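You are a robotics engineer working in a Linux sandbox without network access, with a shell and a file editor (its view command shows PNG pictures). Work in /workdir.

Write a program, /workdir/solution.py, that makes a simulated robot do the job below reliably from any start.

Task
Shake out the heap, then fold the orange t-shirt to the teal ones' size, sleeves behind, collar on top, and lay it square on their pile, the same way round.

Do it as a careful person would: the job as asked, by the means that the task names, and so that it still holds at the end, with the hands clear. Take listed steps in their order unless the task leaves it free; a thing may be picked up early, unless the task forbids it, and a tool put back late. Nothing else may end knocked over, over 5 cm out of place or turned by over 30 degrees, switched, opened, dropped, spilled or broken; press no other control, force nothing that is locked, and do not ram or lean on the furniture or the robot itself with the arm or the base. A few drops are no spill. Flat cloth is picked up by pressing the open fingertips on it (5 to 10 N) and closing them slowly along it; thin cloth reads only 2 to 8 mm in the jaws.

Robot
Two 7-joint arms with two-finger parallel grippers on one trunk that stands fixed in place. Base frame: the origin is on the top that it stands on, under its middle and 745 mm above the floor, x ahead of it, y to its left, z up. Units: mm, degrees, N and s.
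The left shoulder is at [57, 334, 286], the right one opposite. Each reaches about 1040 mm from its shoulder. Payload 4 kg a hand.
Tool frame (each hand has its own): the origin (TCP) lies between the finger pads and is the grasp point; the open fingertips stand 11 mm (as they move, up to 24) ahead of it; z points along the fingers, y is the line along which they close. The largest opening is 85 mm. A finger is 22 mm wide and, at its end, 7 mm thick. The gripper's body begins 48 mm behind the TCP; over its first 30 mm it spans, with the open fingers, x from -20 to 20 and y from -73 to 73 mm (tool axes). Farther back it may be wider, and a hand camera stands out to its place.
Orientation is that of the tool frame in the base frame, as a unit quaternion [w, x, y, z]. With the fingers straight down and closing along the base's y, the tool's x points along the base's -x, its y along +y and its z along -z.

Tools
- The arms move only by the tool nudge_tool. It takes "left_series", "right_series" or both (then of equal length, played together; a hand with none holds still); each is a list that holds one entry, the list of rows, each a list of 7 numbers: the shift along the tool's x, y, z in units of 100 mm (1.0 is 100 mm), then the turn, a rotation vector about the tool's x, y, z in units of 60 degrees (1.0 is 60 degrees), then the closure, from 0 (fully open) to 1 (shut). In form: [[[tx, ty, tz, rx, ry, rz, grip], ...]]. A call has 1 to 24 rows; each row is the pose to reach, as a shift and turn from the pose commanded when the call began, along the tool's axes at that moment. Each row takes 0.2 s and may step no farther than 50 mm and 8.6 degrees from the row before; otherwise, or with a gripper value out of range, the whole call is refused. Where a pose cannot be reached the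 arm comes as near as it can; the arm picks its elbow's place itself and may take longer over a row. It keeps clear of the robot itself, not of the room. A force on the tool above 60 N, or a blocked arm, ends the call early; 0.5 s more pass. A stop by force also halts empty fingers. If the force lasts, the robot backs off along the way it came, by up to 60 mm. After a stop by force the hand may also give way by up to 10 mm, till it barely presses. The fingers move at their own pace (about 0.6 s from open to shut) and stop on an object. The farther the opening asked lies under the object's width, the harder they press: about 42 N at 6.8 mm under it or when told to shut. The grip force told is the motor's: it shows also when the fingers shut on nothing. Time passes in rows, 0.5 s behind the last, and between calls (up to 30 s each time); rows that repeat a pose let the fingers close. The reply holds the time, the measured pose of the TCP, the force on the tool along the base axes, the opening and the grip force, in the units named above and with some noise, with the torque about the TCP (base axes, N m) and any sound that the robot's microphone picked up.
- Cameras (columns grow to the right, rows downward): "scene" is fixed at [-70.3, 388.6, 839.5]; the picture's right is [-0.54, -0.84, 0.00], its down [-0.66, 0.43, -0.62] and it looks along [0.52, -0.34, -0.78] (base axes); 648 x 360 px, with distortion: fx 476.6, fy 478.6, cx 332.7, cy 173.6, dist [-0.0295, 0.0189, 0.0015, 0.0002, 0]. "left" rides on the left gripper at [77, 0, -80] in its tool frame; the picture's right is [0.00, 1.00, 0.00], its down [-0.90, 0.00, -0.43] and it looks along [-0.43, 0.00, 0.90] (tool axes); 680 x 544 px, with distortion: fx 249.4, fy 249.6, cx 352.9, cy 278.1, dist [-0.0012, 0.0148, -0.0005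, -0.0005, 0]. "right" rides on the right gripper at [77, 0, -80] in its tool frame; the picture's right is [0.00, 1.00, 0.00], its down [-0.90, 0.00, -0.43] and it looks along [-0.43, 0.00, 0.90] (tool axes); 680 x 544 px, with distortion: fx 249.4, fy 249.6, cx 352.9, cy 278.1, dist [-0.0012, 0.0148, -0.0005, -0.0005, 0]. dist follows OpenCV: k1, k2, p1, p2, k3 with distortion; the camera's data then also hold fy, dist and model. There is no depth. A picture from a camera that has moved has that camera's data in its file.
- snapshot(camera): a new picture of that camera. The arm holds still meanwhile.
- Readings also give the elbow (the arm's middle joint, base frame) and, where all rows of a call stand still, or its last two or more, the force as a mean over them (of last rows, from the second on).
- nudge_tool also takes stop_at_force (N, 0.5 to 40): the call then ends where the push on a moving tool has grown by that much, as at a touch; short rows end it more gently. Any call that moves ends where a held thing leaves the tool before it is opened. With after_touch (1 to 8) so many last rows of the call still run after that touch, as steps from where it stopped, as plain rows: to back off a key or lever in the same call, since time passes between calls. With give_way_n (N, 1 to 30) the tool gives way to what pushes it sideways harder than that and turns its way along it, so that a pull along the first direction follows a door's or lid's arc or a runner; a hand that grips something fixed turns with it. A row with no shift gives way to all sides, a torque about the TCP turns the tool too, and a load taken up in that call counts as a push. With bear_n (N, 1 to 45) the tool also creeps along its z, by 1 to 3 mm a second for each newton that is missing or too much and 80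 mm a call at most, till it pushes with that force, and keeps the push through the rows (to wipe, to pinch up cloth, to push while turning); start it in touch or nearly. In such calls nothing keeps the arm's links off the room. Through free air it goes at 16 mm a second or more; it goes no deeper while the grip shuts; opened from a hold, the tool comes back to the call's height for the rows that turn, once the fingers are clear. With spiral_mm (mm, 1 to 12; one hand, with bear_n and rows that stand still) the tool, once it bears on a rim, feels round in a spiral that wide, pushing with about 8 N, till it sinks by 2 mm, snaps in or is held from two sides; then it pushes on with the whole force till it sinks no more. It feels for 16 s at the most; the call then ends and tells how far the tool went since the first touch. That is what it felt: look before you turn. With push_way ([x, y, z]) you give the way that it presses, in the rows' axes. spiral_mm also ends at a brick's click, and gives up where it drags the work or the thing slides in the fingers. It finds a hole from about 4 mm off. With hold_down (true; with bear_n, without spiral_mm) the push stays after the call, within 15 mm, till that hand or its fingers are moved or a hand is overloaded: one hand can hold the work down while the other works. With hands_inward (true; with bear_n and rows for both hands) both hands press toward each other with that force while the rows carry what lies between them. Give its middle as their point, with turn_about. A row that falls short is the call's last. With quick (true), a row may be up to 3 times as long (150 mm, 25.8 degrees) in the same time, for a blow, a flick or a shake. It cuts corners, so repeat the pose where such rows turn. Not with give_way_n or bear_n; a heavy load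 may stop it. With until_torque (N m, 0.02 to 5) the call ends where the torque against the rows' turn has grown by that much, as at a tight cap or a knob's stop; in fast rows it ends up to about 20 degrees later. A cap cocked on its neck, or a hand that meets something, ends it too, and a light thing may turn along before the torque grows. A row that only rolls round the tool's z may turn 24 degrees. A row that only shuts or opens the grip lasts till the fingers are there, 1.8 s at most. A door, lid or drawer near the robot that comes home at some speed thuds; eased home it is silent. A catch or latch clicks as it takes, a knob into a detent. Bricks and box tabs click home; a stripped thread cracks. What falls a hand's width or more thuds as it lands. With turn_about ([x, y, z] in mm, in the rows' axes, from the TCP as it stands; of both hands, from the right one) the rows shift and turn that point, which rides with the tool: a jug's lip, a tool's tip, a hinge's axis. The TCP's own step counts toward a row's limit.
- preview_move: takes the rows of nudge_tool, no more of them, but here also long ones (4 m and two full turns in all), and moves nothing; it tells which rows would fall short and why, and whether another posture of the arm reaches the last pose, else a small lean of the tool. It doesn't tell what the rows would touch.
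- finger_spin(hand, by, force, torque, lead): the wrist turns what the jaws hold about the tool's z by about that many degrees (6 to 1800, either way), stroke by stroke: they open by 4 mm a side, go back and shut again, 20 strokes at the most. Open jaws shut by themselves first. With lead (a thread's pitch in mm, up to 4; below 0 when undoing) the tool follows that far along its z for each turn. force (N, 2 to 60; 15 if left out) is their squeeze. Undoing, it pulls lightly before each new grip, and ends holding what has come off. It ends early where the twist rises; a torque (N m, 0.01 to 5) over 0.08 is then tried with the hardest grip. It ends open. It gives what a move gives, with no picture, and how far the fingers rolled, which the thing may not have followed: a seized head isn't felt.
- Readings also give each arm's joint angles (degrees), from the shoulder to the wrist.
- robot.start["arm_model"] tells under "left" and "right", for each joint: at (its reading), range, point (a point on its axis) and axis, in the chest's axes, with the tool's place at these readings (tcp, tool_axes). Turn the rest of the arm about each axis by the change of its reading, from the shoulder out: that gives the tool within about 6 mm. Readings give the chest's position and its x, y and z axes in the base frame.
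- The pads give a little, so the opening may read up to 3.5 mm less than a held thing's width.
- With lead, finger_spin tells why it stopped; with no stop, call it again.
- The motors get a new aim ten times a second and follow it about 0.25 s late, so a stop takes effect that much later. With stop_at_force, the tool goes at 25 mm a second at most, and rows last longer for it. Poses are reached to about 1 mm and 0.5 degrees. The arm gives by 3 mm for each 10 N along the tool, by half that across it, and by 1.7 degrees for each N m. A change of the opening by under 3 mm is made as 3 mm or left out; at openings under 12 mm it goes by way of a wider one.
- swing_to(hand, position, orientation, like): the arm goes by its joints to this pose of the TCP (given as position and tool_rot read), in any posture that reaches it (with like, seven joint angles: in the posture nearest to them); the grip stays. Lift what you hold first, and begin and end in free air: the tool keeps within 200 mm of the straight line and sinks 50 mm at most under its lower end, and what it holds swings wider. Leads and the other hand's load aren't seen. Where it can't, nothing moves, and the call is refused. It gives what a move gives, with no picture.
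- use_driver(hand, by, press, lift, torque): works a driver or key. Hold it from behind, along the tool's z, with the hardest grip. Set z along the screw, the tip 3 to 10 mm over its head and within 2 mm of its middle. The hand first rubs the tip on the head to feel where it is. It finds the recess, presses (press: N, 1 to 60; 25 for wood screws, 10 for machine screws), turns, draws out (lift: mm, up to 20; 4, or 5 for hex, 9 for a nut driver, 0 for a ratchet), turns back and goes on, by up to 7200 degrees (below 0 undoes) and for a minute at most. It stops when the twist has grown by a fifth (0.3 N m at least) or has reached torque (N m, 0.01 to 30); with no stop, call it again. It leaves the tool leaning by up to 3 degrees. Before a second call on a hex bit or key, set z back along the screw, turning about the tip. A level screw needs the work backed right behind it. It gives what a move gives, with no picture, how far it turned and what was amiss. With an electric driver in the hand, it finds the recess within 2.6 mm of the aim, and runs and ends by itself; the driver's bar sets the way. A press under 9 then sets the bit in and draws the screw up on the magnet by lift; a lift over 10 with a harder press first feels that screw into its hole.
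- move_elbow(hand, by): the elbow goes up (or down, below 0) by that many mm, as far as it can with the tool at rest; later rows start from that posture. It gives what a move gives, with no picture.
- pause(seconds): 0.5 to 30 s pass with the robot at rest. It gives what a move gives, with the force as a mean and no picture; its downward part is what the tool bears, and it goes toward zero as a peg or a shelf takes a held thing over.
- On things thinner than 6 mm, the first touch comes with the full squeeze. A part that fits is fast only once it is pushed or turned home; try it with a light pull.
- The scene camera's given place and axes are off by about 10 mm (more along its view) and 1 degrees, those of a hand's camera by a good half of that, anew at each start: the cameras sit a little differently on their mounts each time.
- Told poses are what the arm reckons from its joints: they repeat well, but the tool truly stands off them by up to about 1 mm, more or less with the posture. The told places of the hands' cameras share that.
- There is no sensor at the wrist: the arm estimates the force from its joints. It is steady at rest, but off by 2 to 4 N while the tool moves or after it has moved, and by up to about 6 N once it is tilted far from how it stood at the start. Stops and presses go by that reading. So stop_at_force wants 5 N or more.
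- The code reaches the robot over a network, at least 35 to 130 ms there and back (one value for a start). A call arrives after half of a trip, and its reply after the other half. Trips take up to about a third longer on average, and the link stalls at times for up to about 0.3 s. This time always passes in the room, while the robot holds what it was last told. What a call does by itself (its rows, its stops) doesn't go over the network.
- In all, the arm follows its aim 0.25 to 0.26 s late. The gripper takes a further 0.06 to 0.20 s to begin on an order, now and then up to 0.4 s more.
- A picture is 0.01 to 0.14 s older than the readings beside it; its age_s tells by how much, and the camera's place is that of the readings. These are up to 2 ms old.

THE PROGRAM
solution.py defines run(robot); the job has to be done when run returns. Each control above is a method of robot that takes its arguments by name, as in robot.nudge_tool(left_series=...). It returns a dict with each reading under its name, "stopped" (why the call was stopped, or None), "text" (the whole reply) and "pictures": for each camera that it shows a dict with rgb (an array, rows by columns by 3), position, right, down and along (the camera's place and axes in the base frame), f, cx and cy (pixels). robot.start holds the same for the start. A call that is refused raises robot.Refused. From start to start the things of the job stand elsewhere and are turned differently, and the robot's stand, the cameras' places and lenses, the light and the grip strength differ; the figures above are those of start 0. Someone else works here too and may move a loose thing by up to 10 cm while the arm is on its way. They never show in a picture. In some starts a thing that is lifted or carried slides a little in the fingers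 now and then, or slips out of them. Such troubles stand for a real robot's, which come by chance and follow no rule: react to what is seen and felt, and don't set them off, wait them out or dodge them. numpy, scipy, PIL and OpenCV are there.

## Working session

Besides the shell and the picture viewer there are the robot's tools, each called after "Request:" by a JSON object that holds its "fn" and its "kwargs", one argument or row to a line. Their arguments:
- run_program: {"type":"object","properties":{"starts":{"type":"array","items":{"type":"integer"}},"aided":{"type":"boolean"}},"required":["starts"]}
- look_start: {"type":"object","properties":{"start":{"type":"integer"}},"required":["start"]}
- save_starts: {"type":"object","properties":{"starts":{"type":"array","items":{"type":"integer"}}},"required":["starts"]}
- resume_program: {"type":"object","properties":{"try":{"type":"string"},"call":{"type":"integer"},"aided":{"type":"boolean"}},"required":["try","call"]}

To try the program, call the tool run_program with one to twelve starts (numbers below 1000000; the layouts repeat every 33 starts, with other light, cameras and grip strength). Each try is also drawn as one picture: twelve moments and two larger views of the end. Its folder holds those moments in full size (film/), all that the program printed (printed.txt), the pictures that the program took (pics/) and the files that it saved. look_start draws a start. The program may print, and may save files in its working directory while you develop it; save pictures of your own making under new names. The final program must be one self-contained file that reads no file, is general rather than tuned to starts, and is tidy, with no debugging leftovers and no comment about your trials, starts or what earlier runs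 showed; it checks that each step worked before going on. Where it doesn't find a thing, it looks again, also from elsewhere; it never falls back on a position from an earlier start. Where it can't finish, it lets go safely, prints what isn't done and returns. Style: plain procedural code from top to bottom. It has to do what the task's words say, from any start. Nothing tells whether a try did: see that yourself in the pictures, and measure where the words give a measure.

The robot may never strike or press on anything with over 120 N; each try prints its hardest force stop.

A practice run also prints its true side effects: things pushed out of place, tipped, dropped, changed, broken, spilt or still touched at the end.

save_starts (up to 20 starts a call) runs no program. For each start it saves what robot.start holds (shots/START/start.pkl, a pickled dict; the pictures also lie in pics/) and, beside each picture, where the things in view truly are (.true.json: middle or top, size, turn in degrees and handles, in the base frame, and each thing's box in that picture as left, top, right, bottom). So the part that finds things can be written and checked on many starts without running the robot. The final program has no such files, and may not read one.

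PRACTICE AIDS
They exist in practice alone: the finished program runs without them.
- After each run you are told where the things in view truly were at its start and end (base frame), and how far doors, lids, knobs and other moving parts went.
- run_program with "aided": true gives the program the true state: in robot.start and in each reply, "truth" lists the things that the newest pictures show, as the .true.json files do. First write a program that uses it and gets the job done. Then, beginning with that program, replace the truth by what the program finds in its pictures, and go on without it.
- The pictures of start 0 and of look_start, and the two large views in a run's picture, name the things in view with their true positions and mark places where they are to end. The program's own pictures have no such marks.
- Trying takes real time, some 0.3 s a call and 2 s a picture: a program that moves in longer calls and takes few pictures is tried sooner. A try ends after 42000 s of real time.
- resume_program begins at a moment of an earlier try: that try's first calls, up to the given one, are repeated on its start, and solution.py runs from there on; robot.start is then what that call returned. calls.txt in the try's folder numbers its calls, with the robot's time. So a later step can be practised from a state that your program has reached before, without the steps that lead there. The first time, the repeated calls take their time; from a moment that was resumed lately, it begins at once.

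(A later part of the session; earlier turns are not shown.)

```bash
cd /workdir && cat src/a_motion.py src/b_plan.py
```

```text
"""Shake out a heaped t-shirt, fold it and lay it on a pile of folded ones, with two arms.

A hand's pose is seven numbers: x, y, z of the shut fingertips, yaw, the wrist's lean toward x and toward y,
and the opening. At yaw 0 the fingers close along y. A "way" is a heading in the table's plane; "along" and
"across" (to the left) are measured from it. Units are mm and degrees.
"""
import cv2
import numpy as np
from scipy import ndimage
from scipy.optimize import least_squares
from scipy.spatial.transform import Rotation as Rot

HANDS = ("left", "right")
SIDES = (1, -1)
SHOULDERS = np.array([[60.0, 330.0, 286.0], [60.0, -330.0, 286.0]])
UPPER_ARM, FOREARM, HAND, TIP = 421.0, 314.0, 309.5, 24.4
ROUNDING = 4  # by so much a folded shirt's shaded edge reaches beyond its outline in a picture
PATIENCE = 480  # s after which the job is not begun anew

# The robot, its last readings, the hands' aims, and what has been found of the room.
S = {}


class Setback(Exception):
    """A step did not go as it should."""


def require(condition, trouble):
    if not condition:
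        raise Setback(trouble)


# ---------------------------------------------------------------- geometry

def unit(way):
    return np.array([np.cos(np.radians(way)), np.sin(np.radians(way))])


def axes(way):
    return np.array([unit(way), unit(way + 90)])


def heading(v):
    return np.degrees(np.arctan2(v[..., 1], v[..., 0]))


def wrap(angle):
    return (angle + 180) % 360 - 180


def length(v):
    return np.linalg.norm(v, axis=-1)


def box_distance(points, centre, way, half):
    """Signed distance in the plane from points to a rectangle."""
    beyond = np.abs(local(points[..., :2], centre, way)) - half
    return length(np.maximum(beyond, 0)) + np.minimum(beyond.max(-1), 0)


def past_edges(points):
    """How far points lie beyond each of the table's edges."""
    return points[..., :2] @ unit(S["table"][0]) - S["table"][1]


def out_of_bounds(points):
    """The room is not surveyed, so the arms reach out past the table only toward the front and the left."""
    return (past_edges(points) - np.where(np.abs(wrap(S["table"][0] - 25)) < 85, 220, 15)).max(-1)


def local(points, origin, way):
    return (points - origin) @ axes(way).T


def frame(origin, way):
    """A function that makes poses from measures along and across a way."""
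    def pose(along, across, z, yaw=0, opening=0, lean=(0, 0)):
        return np.array([*(origin + (along, across) @ axes(way)), z, way + yaw, *(lean @ axes(way)), opening], float)
    return pose


def orient(q):
    lean = Rot.from_rotvec([-q[5], q[4], 0], degrees=True)
    return lean * Rot.from_euler("z", q[3], degrees=True) * Rot.from_quat([0, 1, 0, 0])


def behind(q, by):
    """The point so far behind the fingertips."""
    return q[:3] - orient(q).apply([0, 0, by])


def alter(q, by=(0, 0, 0), back=0.0, opening=None):
    return np.array([*(behind(q, back) + by), *q[3:6], q[6] if opening is None else opening])


# ---------------------------------------------------------------- moving

def call(name, **arguments):
    try:
        reply = getattr(S["robot"], name)(**arguments)
    except S["robot"].Refused as refusal:
        raise Setback(str(refusal)) from refusal
    if "left_position" in reply:
        S["now"] = reply
    return reply


def reading(k, name):
    return np.array(S["now"][f"{HANDS[k]}_{name}"], float)


def measured(k):
    """The pose of hand k, with the yaw counted on as the last joint has turned."""
    turn = Rot.from_quat(np.roll(reading(k, "tool_rot"), -1))
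    up = -turn.apply([0, 0, 1])
    lean = unit(heading(up)) * np.degrees(np.arccos(np.clip(up[2], -1, 1)))
    yaw = heading((Rot.from_rotvec([lean[1], -lean[0], 0], degrees=True) * turn).apply([-1, 0, 0]))
    tcp = reading(k, "position")
    rough = heading(tcp + up * HAND - SHOULDERS[k]) + 180 - SIDES[k] * reading(k, "joint angles")[6]
    return np.array([*(tcp - up * TIP), rough + wrap(yaw - rough), *lean, reading(k, "finger_gap")])


def series(path):
    """The rows that lead both hands through a list of pairs of poses."""
    rows = {}
    for k, hand in enumerate(HANDS):
        start, into = behind(S["aim"][k], TIP), orient(S["aim"][k]).inv()
        rows[hand + "_series"] = [[
            np.r_[into.apply(behind(q, TIP) - start) / 100, (into * orient(q)).as_rotvec(degrees=True) / 60,
                  np.clip(1 - q[6] / 85, 0, 1)].tolist() for q in np.array(path)[:, k]]]
    return rows


def subdivide(keys, step):
    """Pairs of poses that lead from the hands' aims through some keys, at most step mm apart."""
    path = [S["aim"]]
    for pair in np.array(keys):
        shift = max(length(behind(a, TIP) - behind(b, TIP)) for a, b in zip(pair, path[-1]))
        change = pair - path[-1]
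        turn = (np.abs(change[:, 3]) + length(change[:, 4:6])).max()
        rows = int(np.ceil(max(1, shift / step, turn / (20 if step > 49 else 8.3))))
        path += list(np.linspace(path[-1], pair, rows + 1)[1:])
    return np.array(path[1:])


def links(k, joints):
    """The places of an arm's joints and of its TCP, the joints' axes, and the tool's turn."""
    model = S["model"][HANDS[k]]
    points, shafts = np.array([*model["point"], model["tcp"]]) + S["now"]["chest position"], np.array(model["axis"], float)
    turn = Rot.from_matrix(np.transpose(model["tool_axes"]))
    for i, angle in enumerate(joints - model["at"]):
        bend = Rot.from_rotvec(shafts[i] * angle, degrees=True)
        points[i:], shafts[i:], turn = bend.apply(points[i:] - points[i]) + points[i], bend.apply(shafts[i:]), bend * turn
    return points, shafts, turn


def elbows_clear(keys):
    """Whether the elbows keep within bounds on the way, given that the joints always move as little as they can."""
    for k in (0, 1):
        joints, out = reading(k, "joint angles"), []
        for q in np.repeat(subdivide(keys, 48)[:, k], 2, axis=0):
            points, shafts, turn = links(k, joints)
            miss = np.r_[(behind(q, TIP) - points[7]) / 1000, (orient(q) * turn.inv()).as_rotvec()]
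            rates = np.vstack([np.cross(shafts, points[7] - points[:7]).T / 1000, shafts.T])
            change = np.degrees(np.linalg.lstsq(rates, miss, rcond=0.003)[0])
            joints = joints + change / max(1, np.abs(change).max() / 15)
            out.append(out_of_bounds(points[3]))
        if max(out) > max(-52, out[0] + 5):
            return False
    return True


def track(keys, step=48.0, **options):
    """Move both hands through pairs of poses, by at most step mm a row."""
    if not elbows_clear(keys):
        raise Setback("an elbow would swing out too far")
    path = subdivide(keys, step)
    for first in range(0, len(path), 24):
        part = path[first:first + 24]
        reply = call("nudge_tool", **series(part), quick=step > 49, **options)
        S["aim"] = part[-1]
        if reply["stopped"] or "out of reach" in reply["text"]:
            S["aim"] = np.array([measured(k) for k in (0, 1)])
            S["aim"][:, 6] *= S["aim"][:, 6] > 18
            raise Setback(reply["stopped"] or "an arm fell short")

# ---------------------------------------------------------------- planning

# Balls that cover a hand: place in the tool frame, share of the opening added to y, radius.
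HAND_BALLS = np.array([
    [0, 4, 8, 0.5, 13], [0, -4, 8, -0.5, 13], [0, 12, -25, 0.5, 18], [0, -12, -25, -0.5, 18],
    [0, 38, -58, 0.21, 19], [0, -38, -58, -0.21, 19], [0, 0, -95, 0, 43], [-38, 0, -95, 0, 26],
    [85, 0, -92, 0, 20], [55, 28, -150, 0, 22], [55, -28, -150, 0, 22], [0, 0, -145, 0, 43],
    [0, 0, -200, 0, 43], [0, 0, -255, 0, 48], [0, 0, -HAND, 0, 60]])
RADII = np.r_[HAND_BALLS[:, 4], 46, 46, 48, 66, 52, 52, 52, 52].astype(np.float32)
# Balls that cover the arms' feet and the mast between them.
POSTS = np.array(
    [[60, s * 330, z, r] for s in SIDES for z, r in ((15, 50), (60, 50), (105, 50), (150, 52), (205, 58), (286, 68))]
    + [[0, 0, 30, 52], [45, 0, 115, 32], [0, 0, 110, 36]]
    + [[35 - 0.21 * z, 0, z, 26] for z in range(160, 800, 55)], np.float32)


def over(x):
    return np.maximum(x, 0) ** 2


def dot(a, b):
    return (a * b).sum(-1)


def distances(a, b):
    return np.sqrt(np.abs(dot(a, a)[..., None] + dot(b, b)[..., None, :] - 2 * a @ np.swapaxes(b, -1, -2)))


def pile_distance(points):
    return box_distance(points, S["pile"]["centre"], S["pile"]["way"], S["pile"]["half"] + ROUNDING)


def arm(k, q):
    """For poses of hand k with the elbow up: the balls that cover the arm, its joint angles, and the tool's y."""
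    lean = Rot.from_rotvec((q[..., [5, 4, 4]] * [-1, 1, 0]).reshape(-1, 3), degrees=True).as_matrix()
    lean = lean.reshape(*q.shape[:-1], 3, 3)
    c, s = unit(q[..., 3:4])
    x, y, z = -c * lean[..., 0] - s * lean[..., 1], c * lean[..., 1] - s * lean[..., 0], -lean[..., 2]
    hand = (q[..., :3] - TIP * z)[..., None, :] + HAND_BALLS[:, :4] @ np.stack([x, y, z, y * q[..., 6:]], -2)
    reach = hand[..., -1, :] - SHOULDERS[k]
    far, way = length(reach), heading(reach)
    spread = np.arccos(np.clip((UPPER_ARM ** 2 + far ** 2 - FOREARM ** 2) / (2 * UPPER_ARM * far), -1, 1))
    tilt = np.arctan2(length(reach[..., :2]), reach[..., 2]) - spread
    upper = UPPER_ARM * np.stack([*(np.sin(tilt) * unit(way)), np.cos(tilt)], -1)
    fore, left = (reach - upper) / FOREARM, np.stack([*unit(way + 90), 0 * way], -1)
    links = [upper + fore * t for t in (235, 160, 85)] + [upper * t for t in (1, 0.8, 0.6, 0.4, 0.2)]
    roll = q[..., 3] - way
    roll = roll + wrap(np.degrees(np.arctan2(-dot(fore, y), -dot(fore, x))) - roll)
    bend = [np.degrees(np.arccos(np.clip(dot(fore, v), -1, 1))) for v in (upper / UPPER_ARM, z)]
    twist = np.degrees(np.arctan2(dot(z, left), dot(z, np.cross(left, fore))))
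    joints = [-SIDES[k] * way, np.degrees(tilt), 0 * way, bend[0], SIDES[k] * twist, bend[1], SIDES[k] * (180 - roll)]
    return np.concatenate([hand, SHOULDERS[k] + np.stack(links, -2)], -2).astype(np.float32), joints, y


def arm_strain(k, q, margin):
    """An arm's balls, how badly it nears its limits and the things around, and how uneasy the posture is."""
    balls, joints, closing = arm(k, q)
    n = len(HAND_BALLS)
    far = length(balls[..., n - 1, :] - SHOULDERS[k])
    strain = over(255 + margin - far) + over(far - 712 + margin / 2)
    strain += 16 * over(joints[5] - 110 + margin / 3) + 4 * over(np.abs(joints[6]) - 155 + margin / 2)
    strain += over(RADII[:-4, None] + POSTS[:, 3] + margin - distances(balls[..., :-4, :], POSTS[:, :3])).max(-1).sum(-1)
    strain += over(out_of_bounds(balls[..., :-3, :]) + RADII[:-3] + margin - 12).sum(-1)
    body = balls[..., 2:9, :]
    strain += over(RADII[2:9] + 5 - body[..., 2]).sum(-1)
    if "pile" in S:
        strain += over(RADII[2:9] - np.maximum(pile_distance(body), body[..., 2] - S["pile"]["top"] - 8)).sum(-1)
    # An upright upper arm or a hand that leans out of the arm's plane swivels the elbow; pinching fingers need to be level.
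    unease = 0.15 * over(16 - joints[1]) + 6 * margin * np.sin(np.radians(joints[4:6])).prod(0) ** 2
    unease += 6 * (closing[..., 2] * q[..., 6]) ** 2 * ((q[..., 2] < 70) & (q[..., 6] > 38))
    return balls, strain, unease


def crowding(a, b, margin):
    return over(RADII[:, None] + RADII + margin - distances(a, b)).max(-1).sum(-1)


def departure(q, wish, grip):
    """How far paths lie from their wish; after the frame in which the hands grip, their yaw counts from that one's."""
    off = q - wish
    off[:, grip + 1:, :, 3] -= off[:, grip:grip + 1, :, 3]
    return off


def relax(q, wish, weight, margin, lead, steps):
    """Bend paths (choice, frame, hand, pose) clear of trouble, near their wish; an endless weight pins a value."""
    free = np.isfinite(weight)
    weight = np.where(free, weight, 0)
    probes = np.vstack([np.zeros(7), np.eye(7)[:6] * 0.5])[:, None, None, :]
    smooth = np.array([0.002, 0.002, 0.002, 0.02, 0.03, 0.03, 0])
    apart = np.full((len(weight), 1, 1), margin, np.float32)
    apart[:lead + 1] += 30
    grip = lead + 2 if lead else 0
    size, last = free * np.array([8, 8, 8, 4, 3, 3, 0.0]), 0
    for _ in range(steps):
        (a, strain_a, unease_a), (b, strain_b, unease_b) = (arm_strain(k, q[:, :, k] + probes, margin) for k in (0, 1))
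        cost = np.stack([strain_a + unease_a + crowding(a, b[0], apart), strain_b + unease_b + crowding(a[0], b, apart)], -1)
        off = departure(q, wish, grip)
        slope = 2 * weight * off
        slope[..., :6] += np.moveaxis(cost[1:] - cost[0], 0, -1) * 2
        kink = 2 * smooth * np.diff(off, axis=1)
        slope[:, 1:] += kink
        slope[:, :-1] -= kink
        sign = np.sign(slope) * (np.abs(slope) > 0.02)
        size = size * np.where(sign * last < 0, 0.5, np.where(sign * last > 0, 1.15, 1))
        q, last = q - sign * size, sign * (sign * last >= 0)
    between = np.concatenate(np.linspace(q[:, :-1], q[:, 1:], 4)[1:], 1)
    (a, strain_a, unease_a), (b, strain_b, unease_b) = (arm_strain(k, between[:, :, k], margin - 6) for k in (0, 1))
    strain = (strain_a + strain_b + crowding(a, b, margin - 6)).max(1)
    return q, 5 * strain + (weight * departure(q, wish, grip) ** 2).sum((1, 2, 3)) + (unease_a + unease_b).sum(1) / 3


def wound(k, poses):
    """Poses with their yaw counted as the last joint allows."""
    middle = heading(poses[:, :3] - SHOULDERS[k]).mean() + 180
    return poses + np.eye(7)[3] * 360 * np.round((middle - poses[:, 3].mean()) / 360)


def plan(path, margin, lead=0, turns=(0,)):
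    """Ways to follow a wished path of pairs of poses, best first.

    The hands may lean and yaw. With lead, so many free frames lead to the path; without, the hands go on as
    they stand. With several turns, each hand adds one of them to its yaw, and either may take either part.
    """
    wishes, dislike = [], []
    for order in ([0, 1], [1, 0])[:len(turns)]:
        for turn in [(a, b) for a in turns for b in turns]:
            wish = np.array(path)[:, order]
            wish[..., 3] += turn
            for k in (0, 1):
                if lead:
                    wish[:, k] = wound(k, wish[:, k])
                else:
                    wish[:, k, 3] += 180 * np.round((S["aim"][k, 3] - wish[0, k, 3]) / 180)
            before = np.linspace(S["aim"], wish[0], lead + 2)[:-1]
            for pair in before[1:]:
                gap = pair[0, :2] - pair[1, :2]
                pair[:, :2] += np.outer(SIDES, unit(heading(gap + (0, 30))) * max(0, 290 - length(gap)) / 2)
            wishes.append(np.concatenate([before, wish]))
            dislike.append(0.1 * np.abs(wish[0, :, 3] - S["aim"][:, 3]).max() + 0.05 * over(wish[0, 1, 1] - wish[0, 0, 1]))
    wish, dislike = np.array(wishes), np.array(dislike)
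    weight = np.full(wish.shape[1:], np.inf)
    weight[1:, :, 3:6] = 0.05, 0.02, 0.02
    weight[1:][(wish[:, 1:, :, [2, 6]] > (90, 18)).all((0, -1)), :2] = 0.03
    weight[1:lead + 1, :, :4] = 0.002, 0.002, np.inf, 0.005
    upright = wish.copy()
    upright[:, lead + 1:, :, 4:6] = 0
    q, cost = relax(upright, wish, weight, margin, lead, 12)
    best = np.argsort(cost + dislike)[:6]
    q, cost = relax(q[best], wish[best], weight, margin, lead, 26)
    return q[np.argsort(cost + dislike[best]), 1:]


def aside(k, busy):
    """A pose in which hand k waits, clear of the other hand's poses."""
    ways, now = SIDES[k] * np.arange(-20, 101, 10.0), S["aim"][k]
    roll = np.clip(now[3] - heading(now[:3] - SHOULDERS[k]), 60, 300)
    q = np.array([frame(SHOULDERS[k, :2], way)(430, 0, 380, roll, 85) for way in ways])
    balls, strain, _ = arm_strain(k, q, 40)
    strain += crowding(balls[:, None], arm(1 - k, np.array(busy))[0], 70).max(1)
    return q[np.argmin(strain + 0.1 * length(q[:, :2] - now[:2]))]


def find_room(cloth, weights, pinches, passes, spots, ways, piles):
    """Where cloth, places to pinch and places for the hands to pass fit best on the table.

    piles lists the centre, way and cost of the places that the pile may take. Gives origin, way and pile's place.
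    """
    cloth, pinches, passes, spots = np.array(cloth), np.array(pinches), np.array(pinches + passes), spots.reshape(-1, 1, 2)
    body, costs = cloth[weights == 1], []
    for way in ways:
        c, p, h = (spots + points @ axes(way) for points in (cloth, pinches, passes))
        brink = past_edges(p).max(-1)
        cost = 0.5 * over(past_edges(c).max(-1) + 15) @ weights + (2 * over(brink + 35) + 0.02 * over(brink + 110)).sum(1)
        cost += 0.0004 * over(length(h[..., None, :] - SHOULDERS[:, :2]).max(-1) - 690).sum(1)
        middle = spots[:, 0] + (body.max(0) + body.min(0)) / 2 @ axes(way)
        for post, closest, easy in (((20, 0), 90, 150), (SHOULDERS[0, :2], 115, 220), (SHOULDERS[1, :2], 115, 220)):
            cost += 10 * over(62 - box_distance(middle, post, way, np.ptp(body, axis=0) / 2))
            cost += (4 * over(closest - length(h - post)) + 0.008 * over(easy - length(h - post))).sum(1)
        costs.append(cost + 0.1 * (way - ways.mean()) ** 2)
    costs, best = np.array(costs), (np.inf,)
    i, j = np.nonzero(costs < costs.min() + 25000)
    c, p = (spots[j] + points @ np.moveaxis(axes(ways[i]), 2, 0) for points in (cloth, pinches))
    for n, (centre, way, price) in enumerate(piles):
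        left = np.nonzero((costs[i, j] + price < best[0]) & ((length(c.mean(1) - centre) > 270) | (n == 0)))[0]
        if len(left):
            near, pinch = (box_distance(points[left], centre, way, S["pile"]["half"] + ROUNDING) for points in (c, p))
            cost = (0.05 * over(90 - near) + 0.7 * over(30 - near)) @ weights + 0.3 * over(80 - pinch).sum(1)
            cost += costs[i[left], j[left]] + price
            best = min(best, (cost.min(), left[cost.argmin()], n))
    return spots[j[best[1]], 0], ways[i[best[1]]], piles[best[2]]


def pile_places(heap=None):
    """Where the pile stands, and the places on the table to which its tray may be slid away from a heap."""
    pile = S["pile"]
    places = [(pile["centre"], pile["way"], 0)]
    square = pile["way"] + np.clip((S["table"][0][0] - pile["way"] + 45) % 90 - 45, -22, 22)
    for way in (pile["way"], square) if heap is not None else ():
        for centre in grid(pile["centre"], S["table"][0][0], 220, 220, 20).reshape(-1, 2):
            shift, half = length(centre - pile["centre"]), pile["half"] + 36
            corners = centre + half * [(1, 1), (1, -1), (-1, 1), (-1, -1)] @ axes(way)
            clear = past_edges(corners).max() < 5 and box_distance(POSTS[:13], centre, way, half).min() > 115
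            if clear and 30 < shift < 230 and (centre - pile["centre"]) @ (pile["centre"] - heap) > 0:
                places.append((centre, way, 900 + 2.5 * shift + 3 * abs(way - pile["way"])))
    return places


def flat_room(heap=None):
    """Room for the flat shirt, from the middle of its hem toward its collar."""
    body = [(a, b) for a in np.linspace(0, 370, 8) for b in (-158, 0, 158)] + [(a, s * 70) for a in (0, 405) for s in SIDES]
    sleeves = [(a, s * 195) for a in (240, 330) for s in SIDES]
    pinches = [(a, s * b) for a, b in ((15, 148), (300, 190), (15, 75)) for s in SIDES]
    passes = [(a, s * 145) for a in range(60, 480, 45) for s in SIDES] + [(10, b) for b in (-75, -25, 25, 75)]
    spots, ways = grid(np.array([200, -20]), 0, 240, 300, 10), 0.6 * S["table"][0][0] + np.arange(-35, 36, 5)
    return find_room(body + sleeves, np.r_[np.ones(len(body)), [0.5] * 4], pinches, passes, spots, ways, pile_places(heap))


def spread_room(span, drop):
    """Room to lay out a shirt that hangs by a drop from hands a span apart, from the middle of its lower edge."""
    wide, near = min(span / 2 + 20, 158), min(span / 2, 190)
    body = [(a, b) for a in (0, 60, 130, drop + 55) for b in (-wide, 0, wide)]
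    sleeves = [(drop + 50, s * (near + 35)) for s in SIDES]
    passes = [(a, s * np.interp(a, (40, drop - 65), (span / 2, near))) for a in np.linspace(-60, drop, 7) for s in SIDES]
    passes += [(-50, b) for b in np.linspace(-wide, wide, 5)]
    hem, way = S["room"]
    spots, ways = grid(hem + (150 - 0.4 * drop) * unit(way), way, 80, 60, 10), way + np.arange(-20, 21, 5)
    pinches = [(a, s * b) for a, b in ((15, wide - 10), (drop + 15, near + 15)) for s in SIDES]
    return find_room(body + sleeves, np.r_[np.ones(len(body)), 0.5, 0.5], pinches, passes, spots, ways, pile_places())[:2]
```

```bash
cd /workdir && cat src/c_see.py
```

```text
# ---------------------------------------------------------------- pictures

CELL = 2.0


def largest(mask):
    mask = ndimage.binary_opening(mask, iterations=2).astype(np.uint8)
    labels, count = ndimage.label(cv2.morphologyEx(mask, cv2.MORPH_CLOSE, cv2.getStructuringElement(cv2.MORPH_ELLIPSE, (7, 7))))
    return ndimage.binary_fill_holes(labels == 1 + np.bincount(labels.ravel())[1:].argmax()) if count else labels > 0


def colours(rgb):
    """Masks of the orange shirt, of the teal ones, and of all that is at least as warm in colour as wood."""
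    red, green, blue = np.moveaxis(np.log(cv2.GaussianBlur(rgb.astype(np.float32), (0, 0), 1) + 4), -1, 0)
    warm = (red - blue > 0.15) & (red - green > 0.07) & (red > 4)
    glow = 1.3 * red - blue
    limit = np.percentile(cv2.erode(glow, np.ones((9, 9))), 99.7) - 0.25
    for _ in range(3):
        bright, dull = glow[warm & (glow > limit)], glow[warm & (glow <= limit)]
        if min(len(bright), len(dull)) < 300 or np.median(bright) - np.percentile(dull, 80) < 0.17:
            limit = np.inf
            break
        limit = (np.median(bright) + np.percentile(dull, 80)) / 2
    if limit < np.inf and (np.median((red - blue)[glow > limit]) < 0.88 or np.median((red - blue)[warm & (glow <= limit)]) < 0.36):
        limit = np.inf
    return {"orange": largest((glow > limit) & (red - green > 0.1)),
            "teal": largest((np.minimum(green, blue) - red > 0.12) & (green > 3.7)),
            "warm": warm & (red - blue > 0.5 * np.percentile((red - blue)[glow <= limit], 88))}


def picture(shot):
    """A hand camera's shot without its distortion, cut off above the fingers."""
    lens = np.array([[shot["f"], 0, shot["cx"]], [0, shot.get("fy", shot["f"]), shot["cy"]], [0, 0, 1]], float)
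    rgb = cv2.undistort(np.maximum(shot["rgb"], 1), lens, np.array(shot.get("dist", [0] * 5), float))
    rgb = rgb[:int(shot["cy"] + 0.1 * shot["f"])]
    return {"rgb": rgb, "shown": ndimage.binary_erosion(rgb.any(-1), iterations=3), **colours(rgb), "lens": lens,
            "place": np.array(shot["position"], float), "axes": np.array([shot[a] for a in ("right", "down", "along")], float)}


def remounted(pic, mount):
    """The picture with its camera shifted and turned a little."""
    return dict(pic, place=pic["place"] + mount[:3] @ pic["axes"],
                axes=Rot.from_rotvec(mount[3:], degrees=True).as_matrix() @ pic["axes"])


def snapshot(k):
    return dict(remounted(picture(call("snapshot", camera=HANDS[k])["pictures"][HANDS[k]]), S["mounts"][k]), hand=k)


def rays(pic, pixels):
    ray = np.c_[pixels, np.ones(len(pixels))] @ np.linalg.inv(pic["lens"]).T @ pic["axes"]
    return ray / length(ray)[:, None]


def pixels_of(pic, points, z):
    seen = (np.insert(points, 2, z, axis=-1) - pic["place"]) @ (pic["lens"] @ pic["axes"]).T
    return np.where(seen[..., 2:] > 1, seen[..., :2] / np.maximum(seen[..., 2:], 1), -9).astype(np.float32)


def grid(centre, way, along, across, cell=CELL):
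    """Points round a centre, in rows along a way and columns across it."""
    steps = [np.arange(-half, half + cell / 2, cell) for half in (along, across)]
    return centre + np.stack(np.meshgrid(*steps, indexing="ij"), -1) @ axes(way)


def seen_at(pic, image, points, z):
    """What an image of the picture's size holds at a grid of points; 0 where they are out of view."""
    return cv2.remap(image, pixels_of(pic, points, z), None, cv2.INTER_LINEAR)


def calibrate(views):
    """How the hand cameras sit on their mounts: so that the rays to the same features in all views meet."""
    plan, finder, found = grid(np.array([400, 50]), 0, 450, 600, 1.5), cv2.SIFT_create(900, contrastThreshold=0.008), []
    for _, pic in views:
        grey = cv2.cvtColor(pic["rgb"], cv2.COLOR_RGB2GRAY)
        inside = cv2.erode(seen_at(pic, pic["shown"].astype(np.uint8), plan, 0), np.ones((15, 15)))
        points, looks = finder.detectAndCompute(seen_at(pic, grey, plan, 0), inside)
        spots = plan[0, 0] + np.array([p.pt[::-1] for p in points]).reshape(-1, 2) * 1.5
        found.append((pixels_of(pic, spots, 0), looks))
    pairs = []
    for a in range(len(views)):
        for b in range(a):
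            if min(len(found[a][0]), len(found[b][0])) > 5:
                near = cv2.BFMatcher().knnMatch(found[a][1], found[b][1], k=2)
                sure = [m for m, rival in near if m.distance < 0.75 * rival.distance]
                pairs.append((a, b, found[a][0][[m.queryIdx for m in sure]], found[b][0][[m.trainIdx for m in sure]]))
    usual = np.array([3, 3, 3, 0.35, 0.35, 0.35])

    def misses(x, scale):
        pics = [remounted(pic, x.reshape(2, 6)[k] * usual) for k, pic in views]
        out = [x]
        for a, b, at_a, at_b in pairs:
            u, v, base = rays(pics[a], at_a), rays(pics[b], at_b), pics[b]["place"] - pics[a]["place"]
            miss = (np.cross(u, v) @ base) / np.hypot(length(np.cross(u, base)), length(np.cross(v, base)))
            out.append(np.tanh(miss / scale) * scale / 0.002)
        return np.concatenate(out)

    x = np.zeros(12)
    for scale in (0.02, 0.007, 0.003):
        x = least_squares(misses, x, args=(scale,), max_nfev=8).x
    return x.reshape(2, 6) * usual


def best_fit(pic, score, corners, z, centre, ways, reach):
    """The place and way at which a polygon covers the highest score, and the mean score under it."""
    half = np.ceil(np.abs(corners).max(0) / CELL) * CELL
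    shape = np.zeros((2 * half / CELL + 1).astype(int), np.float32)
    cv2.fillPoly(shape, [np.round((corners + half)[:, ::-1] / CELL).astype(np.int32)], 1)
    fits = []
    for way in ways:
        points = grid(centre, way, *(half + reach))
        match = cv2.matchTemplate(cv2.GaussianBlur(seen_at(pic, score, points, z), (0, 0), 2), shape, cv2.TM_CCORR)
        at = np.array(np.unravel_index(match.argmax(), match.shape))
        fits.append((centre + (at * CELL - reach) @ axes(way), way, match.max() / shape.sum()))
    return max(fits, key=lambda fit: fit[2])


def outline(pic, mask, z):
    """The edge of a mask on the level z, as points 2 mm apart that run anticlockwise."""
    rims = cv2.findContours(cv2.resize(mask.astype(np.uint8), None, fx=3, fy=3), cv2.RETR_EXTERNAL, cv2.CHAIN_APPROX_NONE)[0]
    require(rims, "a shirt is not in view")
    ray = rays(pic, (max(rims, key=len)[:, 0] - 1) / 3)
    edge = pic["place"][:2] + ray[:, :2] * (z - pic["place"][2]) / np.minimum(ray[:, 2:], -0.05)
    edge = ndimage.gaussian_filter1d(edge, 3, axis=0, mode="wrap")
    run = np.r_[0, length(np.diff(edge, axis=0)).cumsum()]
    return np.stack([np.interp(np.arange(0, run[-1], CELL), run, c) for c in edge.T], -1)


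def find_table(pics):
    """The outward ways of the table's four edges and their distances, as far as the pictures show its top."""
    plan = grid(np.zeros(2), 0, 1100, 1100, 5)
    votes = sum(seen_at(p, np.float32(np.where(p["teal"] | p["warm"], 1.5, -1) * p["shown"]), plan, 0) for p in pics)
    votes, fits = np.sign(votes) - np.float32(0.03), []
    for way in range(-60, 30):
        at = ((grid(np.zeros(2), way, 1000, 1000, 5) + 1100) / 5).astype(np.float32)
        score = cv2.remap(votes, at[..., 1], at[..., 0], cv2.INTER_LINEAR)
        spans = [(170, 260), (170, 260)]
        for axis in (0, 1, 0, 1):
            sums = np.moveaxis(score, axis, 0)[:, slice(*spans[1 - axis])].sum(1).cumsum()
            spans[axis] = sums[:200].argmin(), 200 + sums[200:].argmax()
        (back, front), (right, left) = (np.array(spans) - 200) * 5.0
        fits.append((np.diff(sums[list(spans[1])])[0], way + 90.0 * np.arange(4), np.array([front, left, -back, -right])))
    return max(fits, key=lambda fit: fit[0])[1:]


def rectangle(edge):
    """The centre, way and half sizes of the smallest rectangle round some points, with its way along its length."""
    centre, size, way = cv2.minAreaRect(edge.astype(np.float32))
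    return np.array(centre), way + 90 * (size[0] < size[1]), np.sort(size)[::-1] / 2


def pile_height(pic, others):
    """The level at which other pictures agree best on the pile's top with one taken above it."""
    plan = grid(outline(pic, pic["teal"], 0).mean(0), 0, 160, 160)
    greys = [(p, p["rgb"][..., 1].astype(np.float32)) for p in [pic] + others]
    marks = [(p, (cv2.GaussianBlur(g, (0, 0), 1) - cv2.GaussianBlur(g, (0, 0), 2.5))
              * ndimage.binary_erosion(p["teal"], iterations=5)) for p, g in greys]

    def agreement(z):
        first, *rest = [seen_at(p, np.clip(mark, -3, 3), plan, z) for p, mark in marks]
        return (first * sum(rest)).sum()

    return max(np.arange(10.0, 150), key=agreement)


def find_pile(pic, top):
    """The pile's top shirt, from a picture taken above it; its way runs from the collar to the fold."""
    edge = outline(pic, pic["teal"], top - 6)
    centre, way, half = rectangle(edge)
    ends = (edge - centre) @ unit(way)
    hollow = -box_distance(edge, centre, way, half)
    if hollow[ends > 0.6 * half[0]].mean() > hollow[ends < -0.6 * half[0]].mean():
        way += 180
    return {"centre": centre, "way": wrap(way), "half": half, "top": top, "edge": local(edge, centre, way)}


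def find_rim(pic, side):
    """How far from the pile's middle the tray's rim runs on one side, and how clearly it shows."""
    pile = S["pile"]
    middle = pile["half"][side // 90 % 2] + 35
    points = grid(pile["centre"] + middle * unit(pile["way"] + side), pile["way"] + side, 22, 35, 1)
    shade = np.log(seen_at(pic, pic["rgb"][..., 1], points, 10).mean(1) + 1)
    drop = shade[:-6] - shade[6:]
    return middle - 22 + drop.argmax(), drop.max() * (shade.min() > 1)


# ---------------------------------------------------------------- the shirt's outline

def area(edge):
    return cv2.contourArea(edge.astype(np.float32))


def extreme(edge, way, slack=1.5):
    """The middle of the part of an outline that reaches farthest in a way."""
    reach = edge @ unit(way)
    return edge[reach > reach.max() - slack].mean(0)


def end_at(points, across, end=1):
    """How far an outline, given along and across, reaches toward its far (1) or near (-1) end at some places across."""
    off = np.abs(points[:, 1] - np.array(across)[..., None])
    return np.where(off < off.min(-1, keepdims=True) + 2, end * points[:, 0], -np.inf).max(-1)


def side_at(points, along, side):
    """How far an outline reaches to its left (1) or right (-1) at some places along."""
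    return end_at(points[:, ::-1], along, side)


def find_collar(points):
    """The middle between the two peaks that a collar makes in the far end of an outline, and how marked they are."""
    across = np.arange(-50, 51, 2.0)
    ends = np.maximum(end_at(points, across[:, None] + [-72, -52, 0, 52, 72]), points[:, 0].max() - 45)
    score = ndimage.gaussian_filter1d(ends @ [-0.35, 0.85, -1, 0.85, -0.35], 2)
    return np.array([ends[score.argmax(), [1, 3]].mean(), across[score.argmax()]]), score.max()


def neckline(pic, collar, way, z):
    """How dark a seam crosses the way from a collar's tips at the depth of a front neckline."""
    points = grid(collar + 60 * unit(way), way, 30, 14, 1)
    shade = np.log(seen_at(pic, np.float32(pic["rgb"][..., 0]), points, z).mean(1) + 1)
    return (ndimage.grey_closing(shade, 13) - shade)[10:-12].max()


def find_axis(edge, way, sides=SIDES, half=0):
    """Of a shirt at full length: the hem's middle, the way and distance to the collar, and how clearly that shows.

    The middle is taken to lie half in from the given sides.
    """
    hem = edge.mean(0)
    for _ in range(3):
        points = local(edge, hem, way)
        waist = 80 - np.median(end_at(points, np.arange(-40, 41, 10), -1))
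        across = np.mean([s * (np.median(side_at(points, waist + np.arange(-30, 31, 10), s)) - half) for s in sides])
        collar, clear = find_collar(points - (waist, across))
        hem, way = hem + (waist, across) @ axes(way) - 80 * unit(way + heading(collar)), way + heading(collar)
    return hem, way, length(collar) + 80, clear


def find_band(edge, way):
    """Of a shirt with its sides folded in: its middle, way and length, and its half widths from the near end on."""
    centre = edge.mean(0)
    for _ in range(4):
        points = local(edge, centre, way)
        near, far = points[:, 0].min(), points[:, 0].max()
        along = np.linspace(near + 38, far - 38, 9)
        halves = np.array([side_at(points, along, s) for s in SIDES])
        slope, off = np.polyfit(along - along.mean(), (halves[0] - halves[1]) / 2, 1)
        centre, way = centre + (along.mean(), off) @ axes(way), way + np.degrees(np.arctan(slope))
    return centre, way, far - near, halves
```

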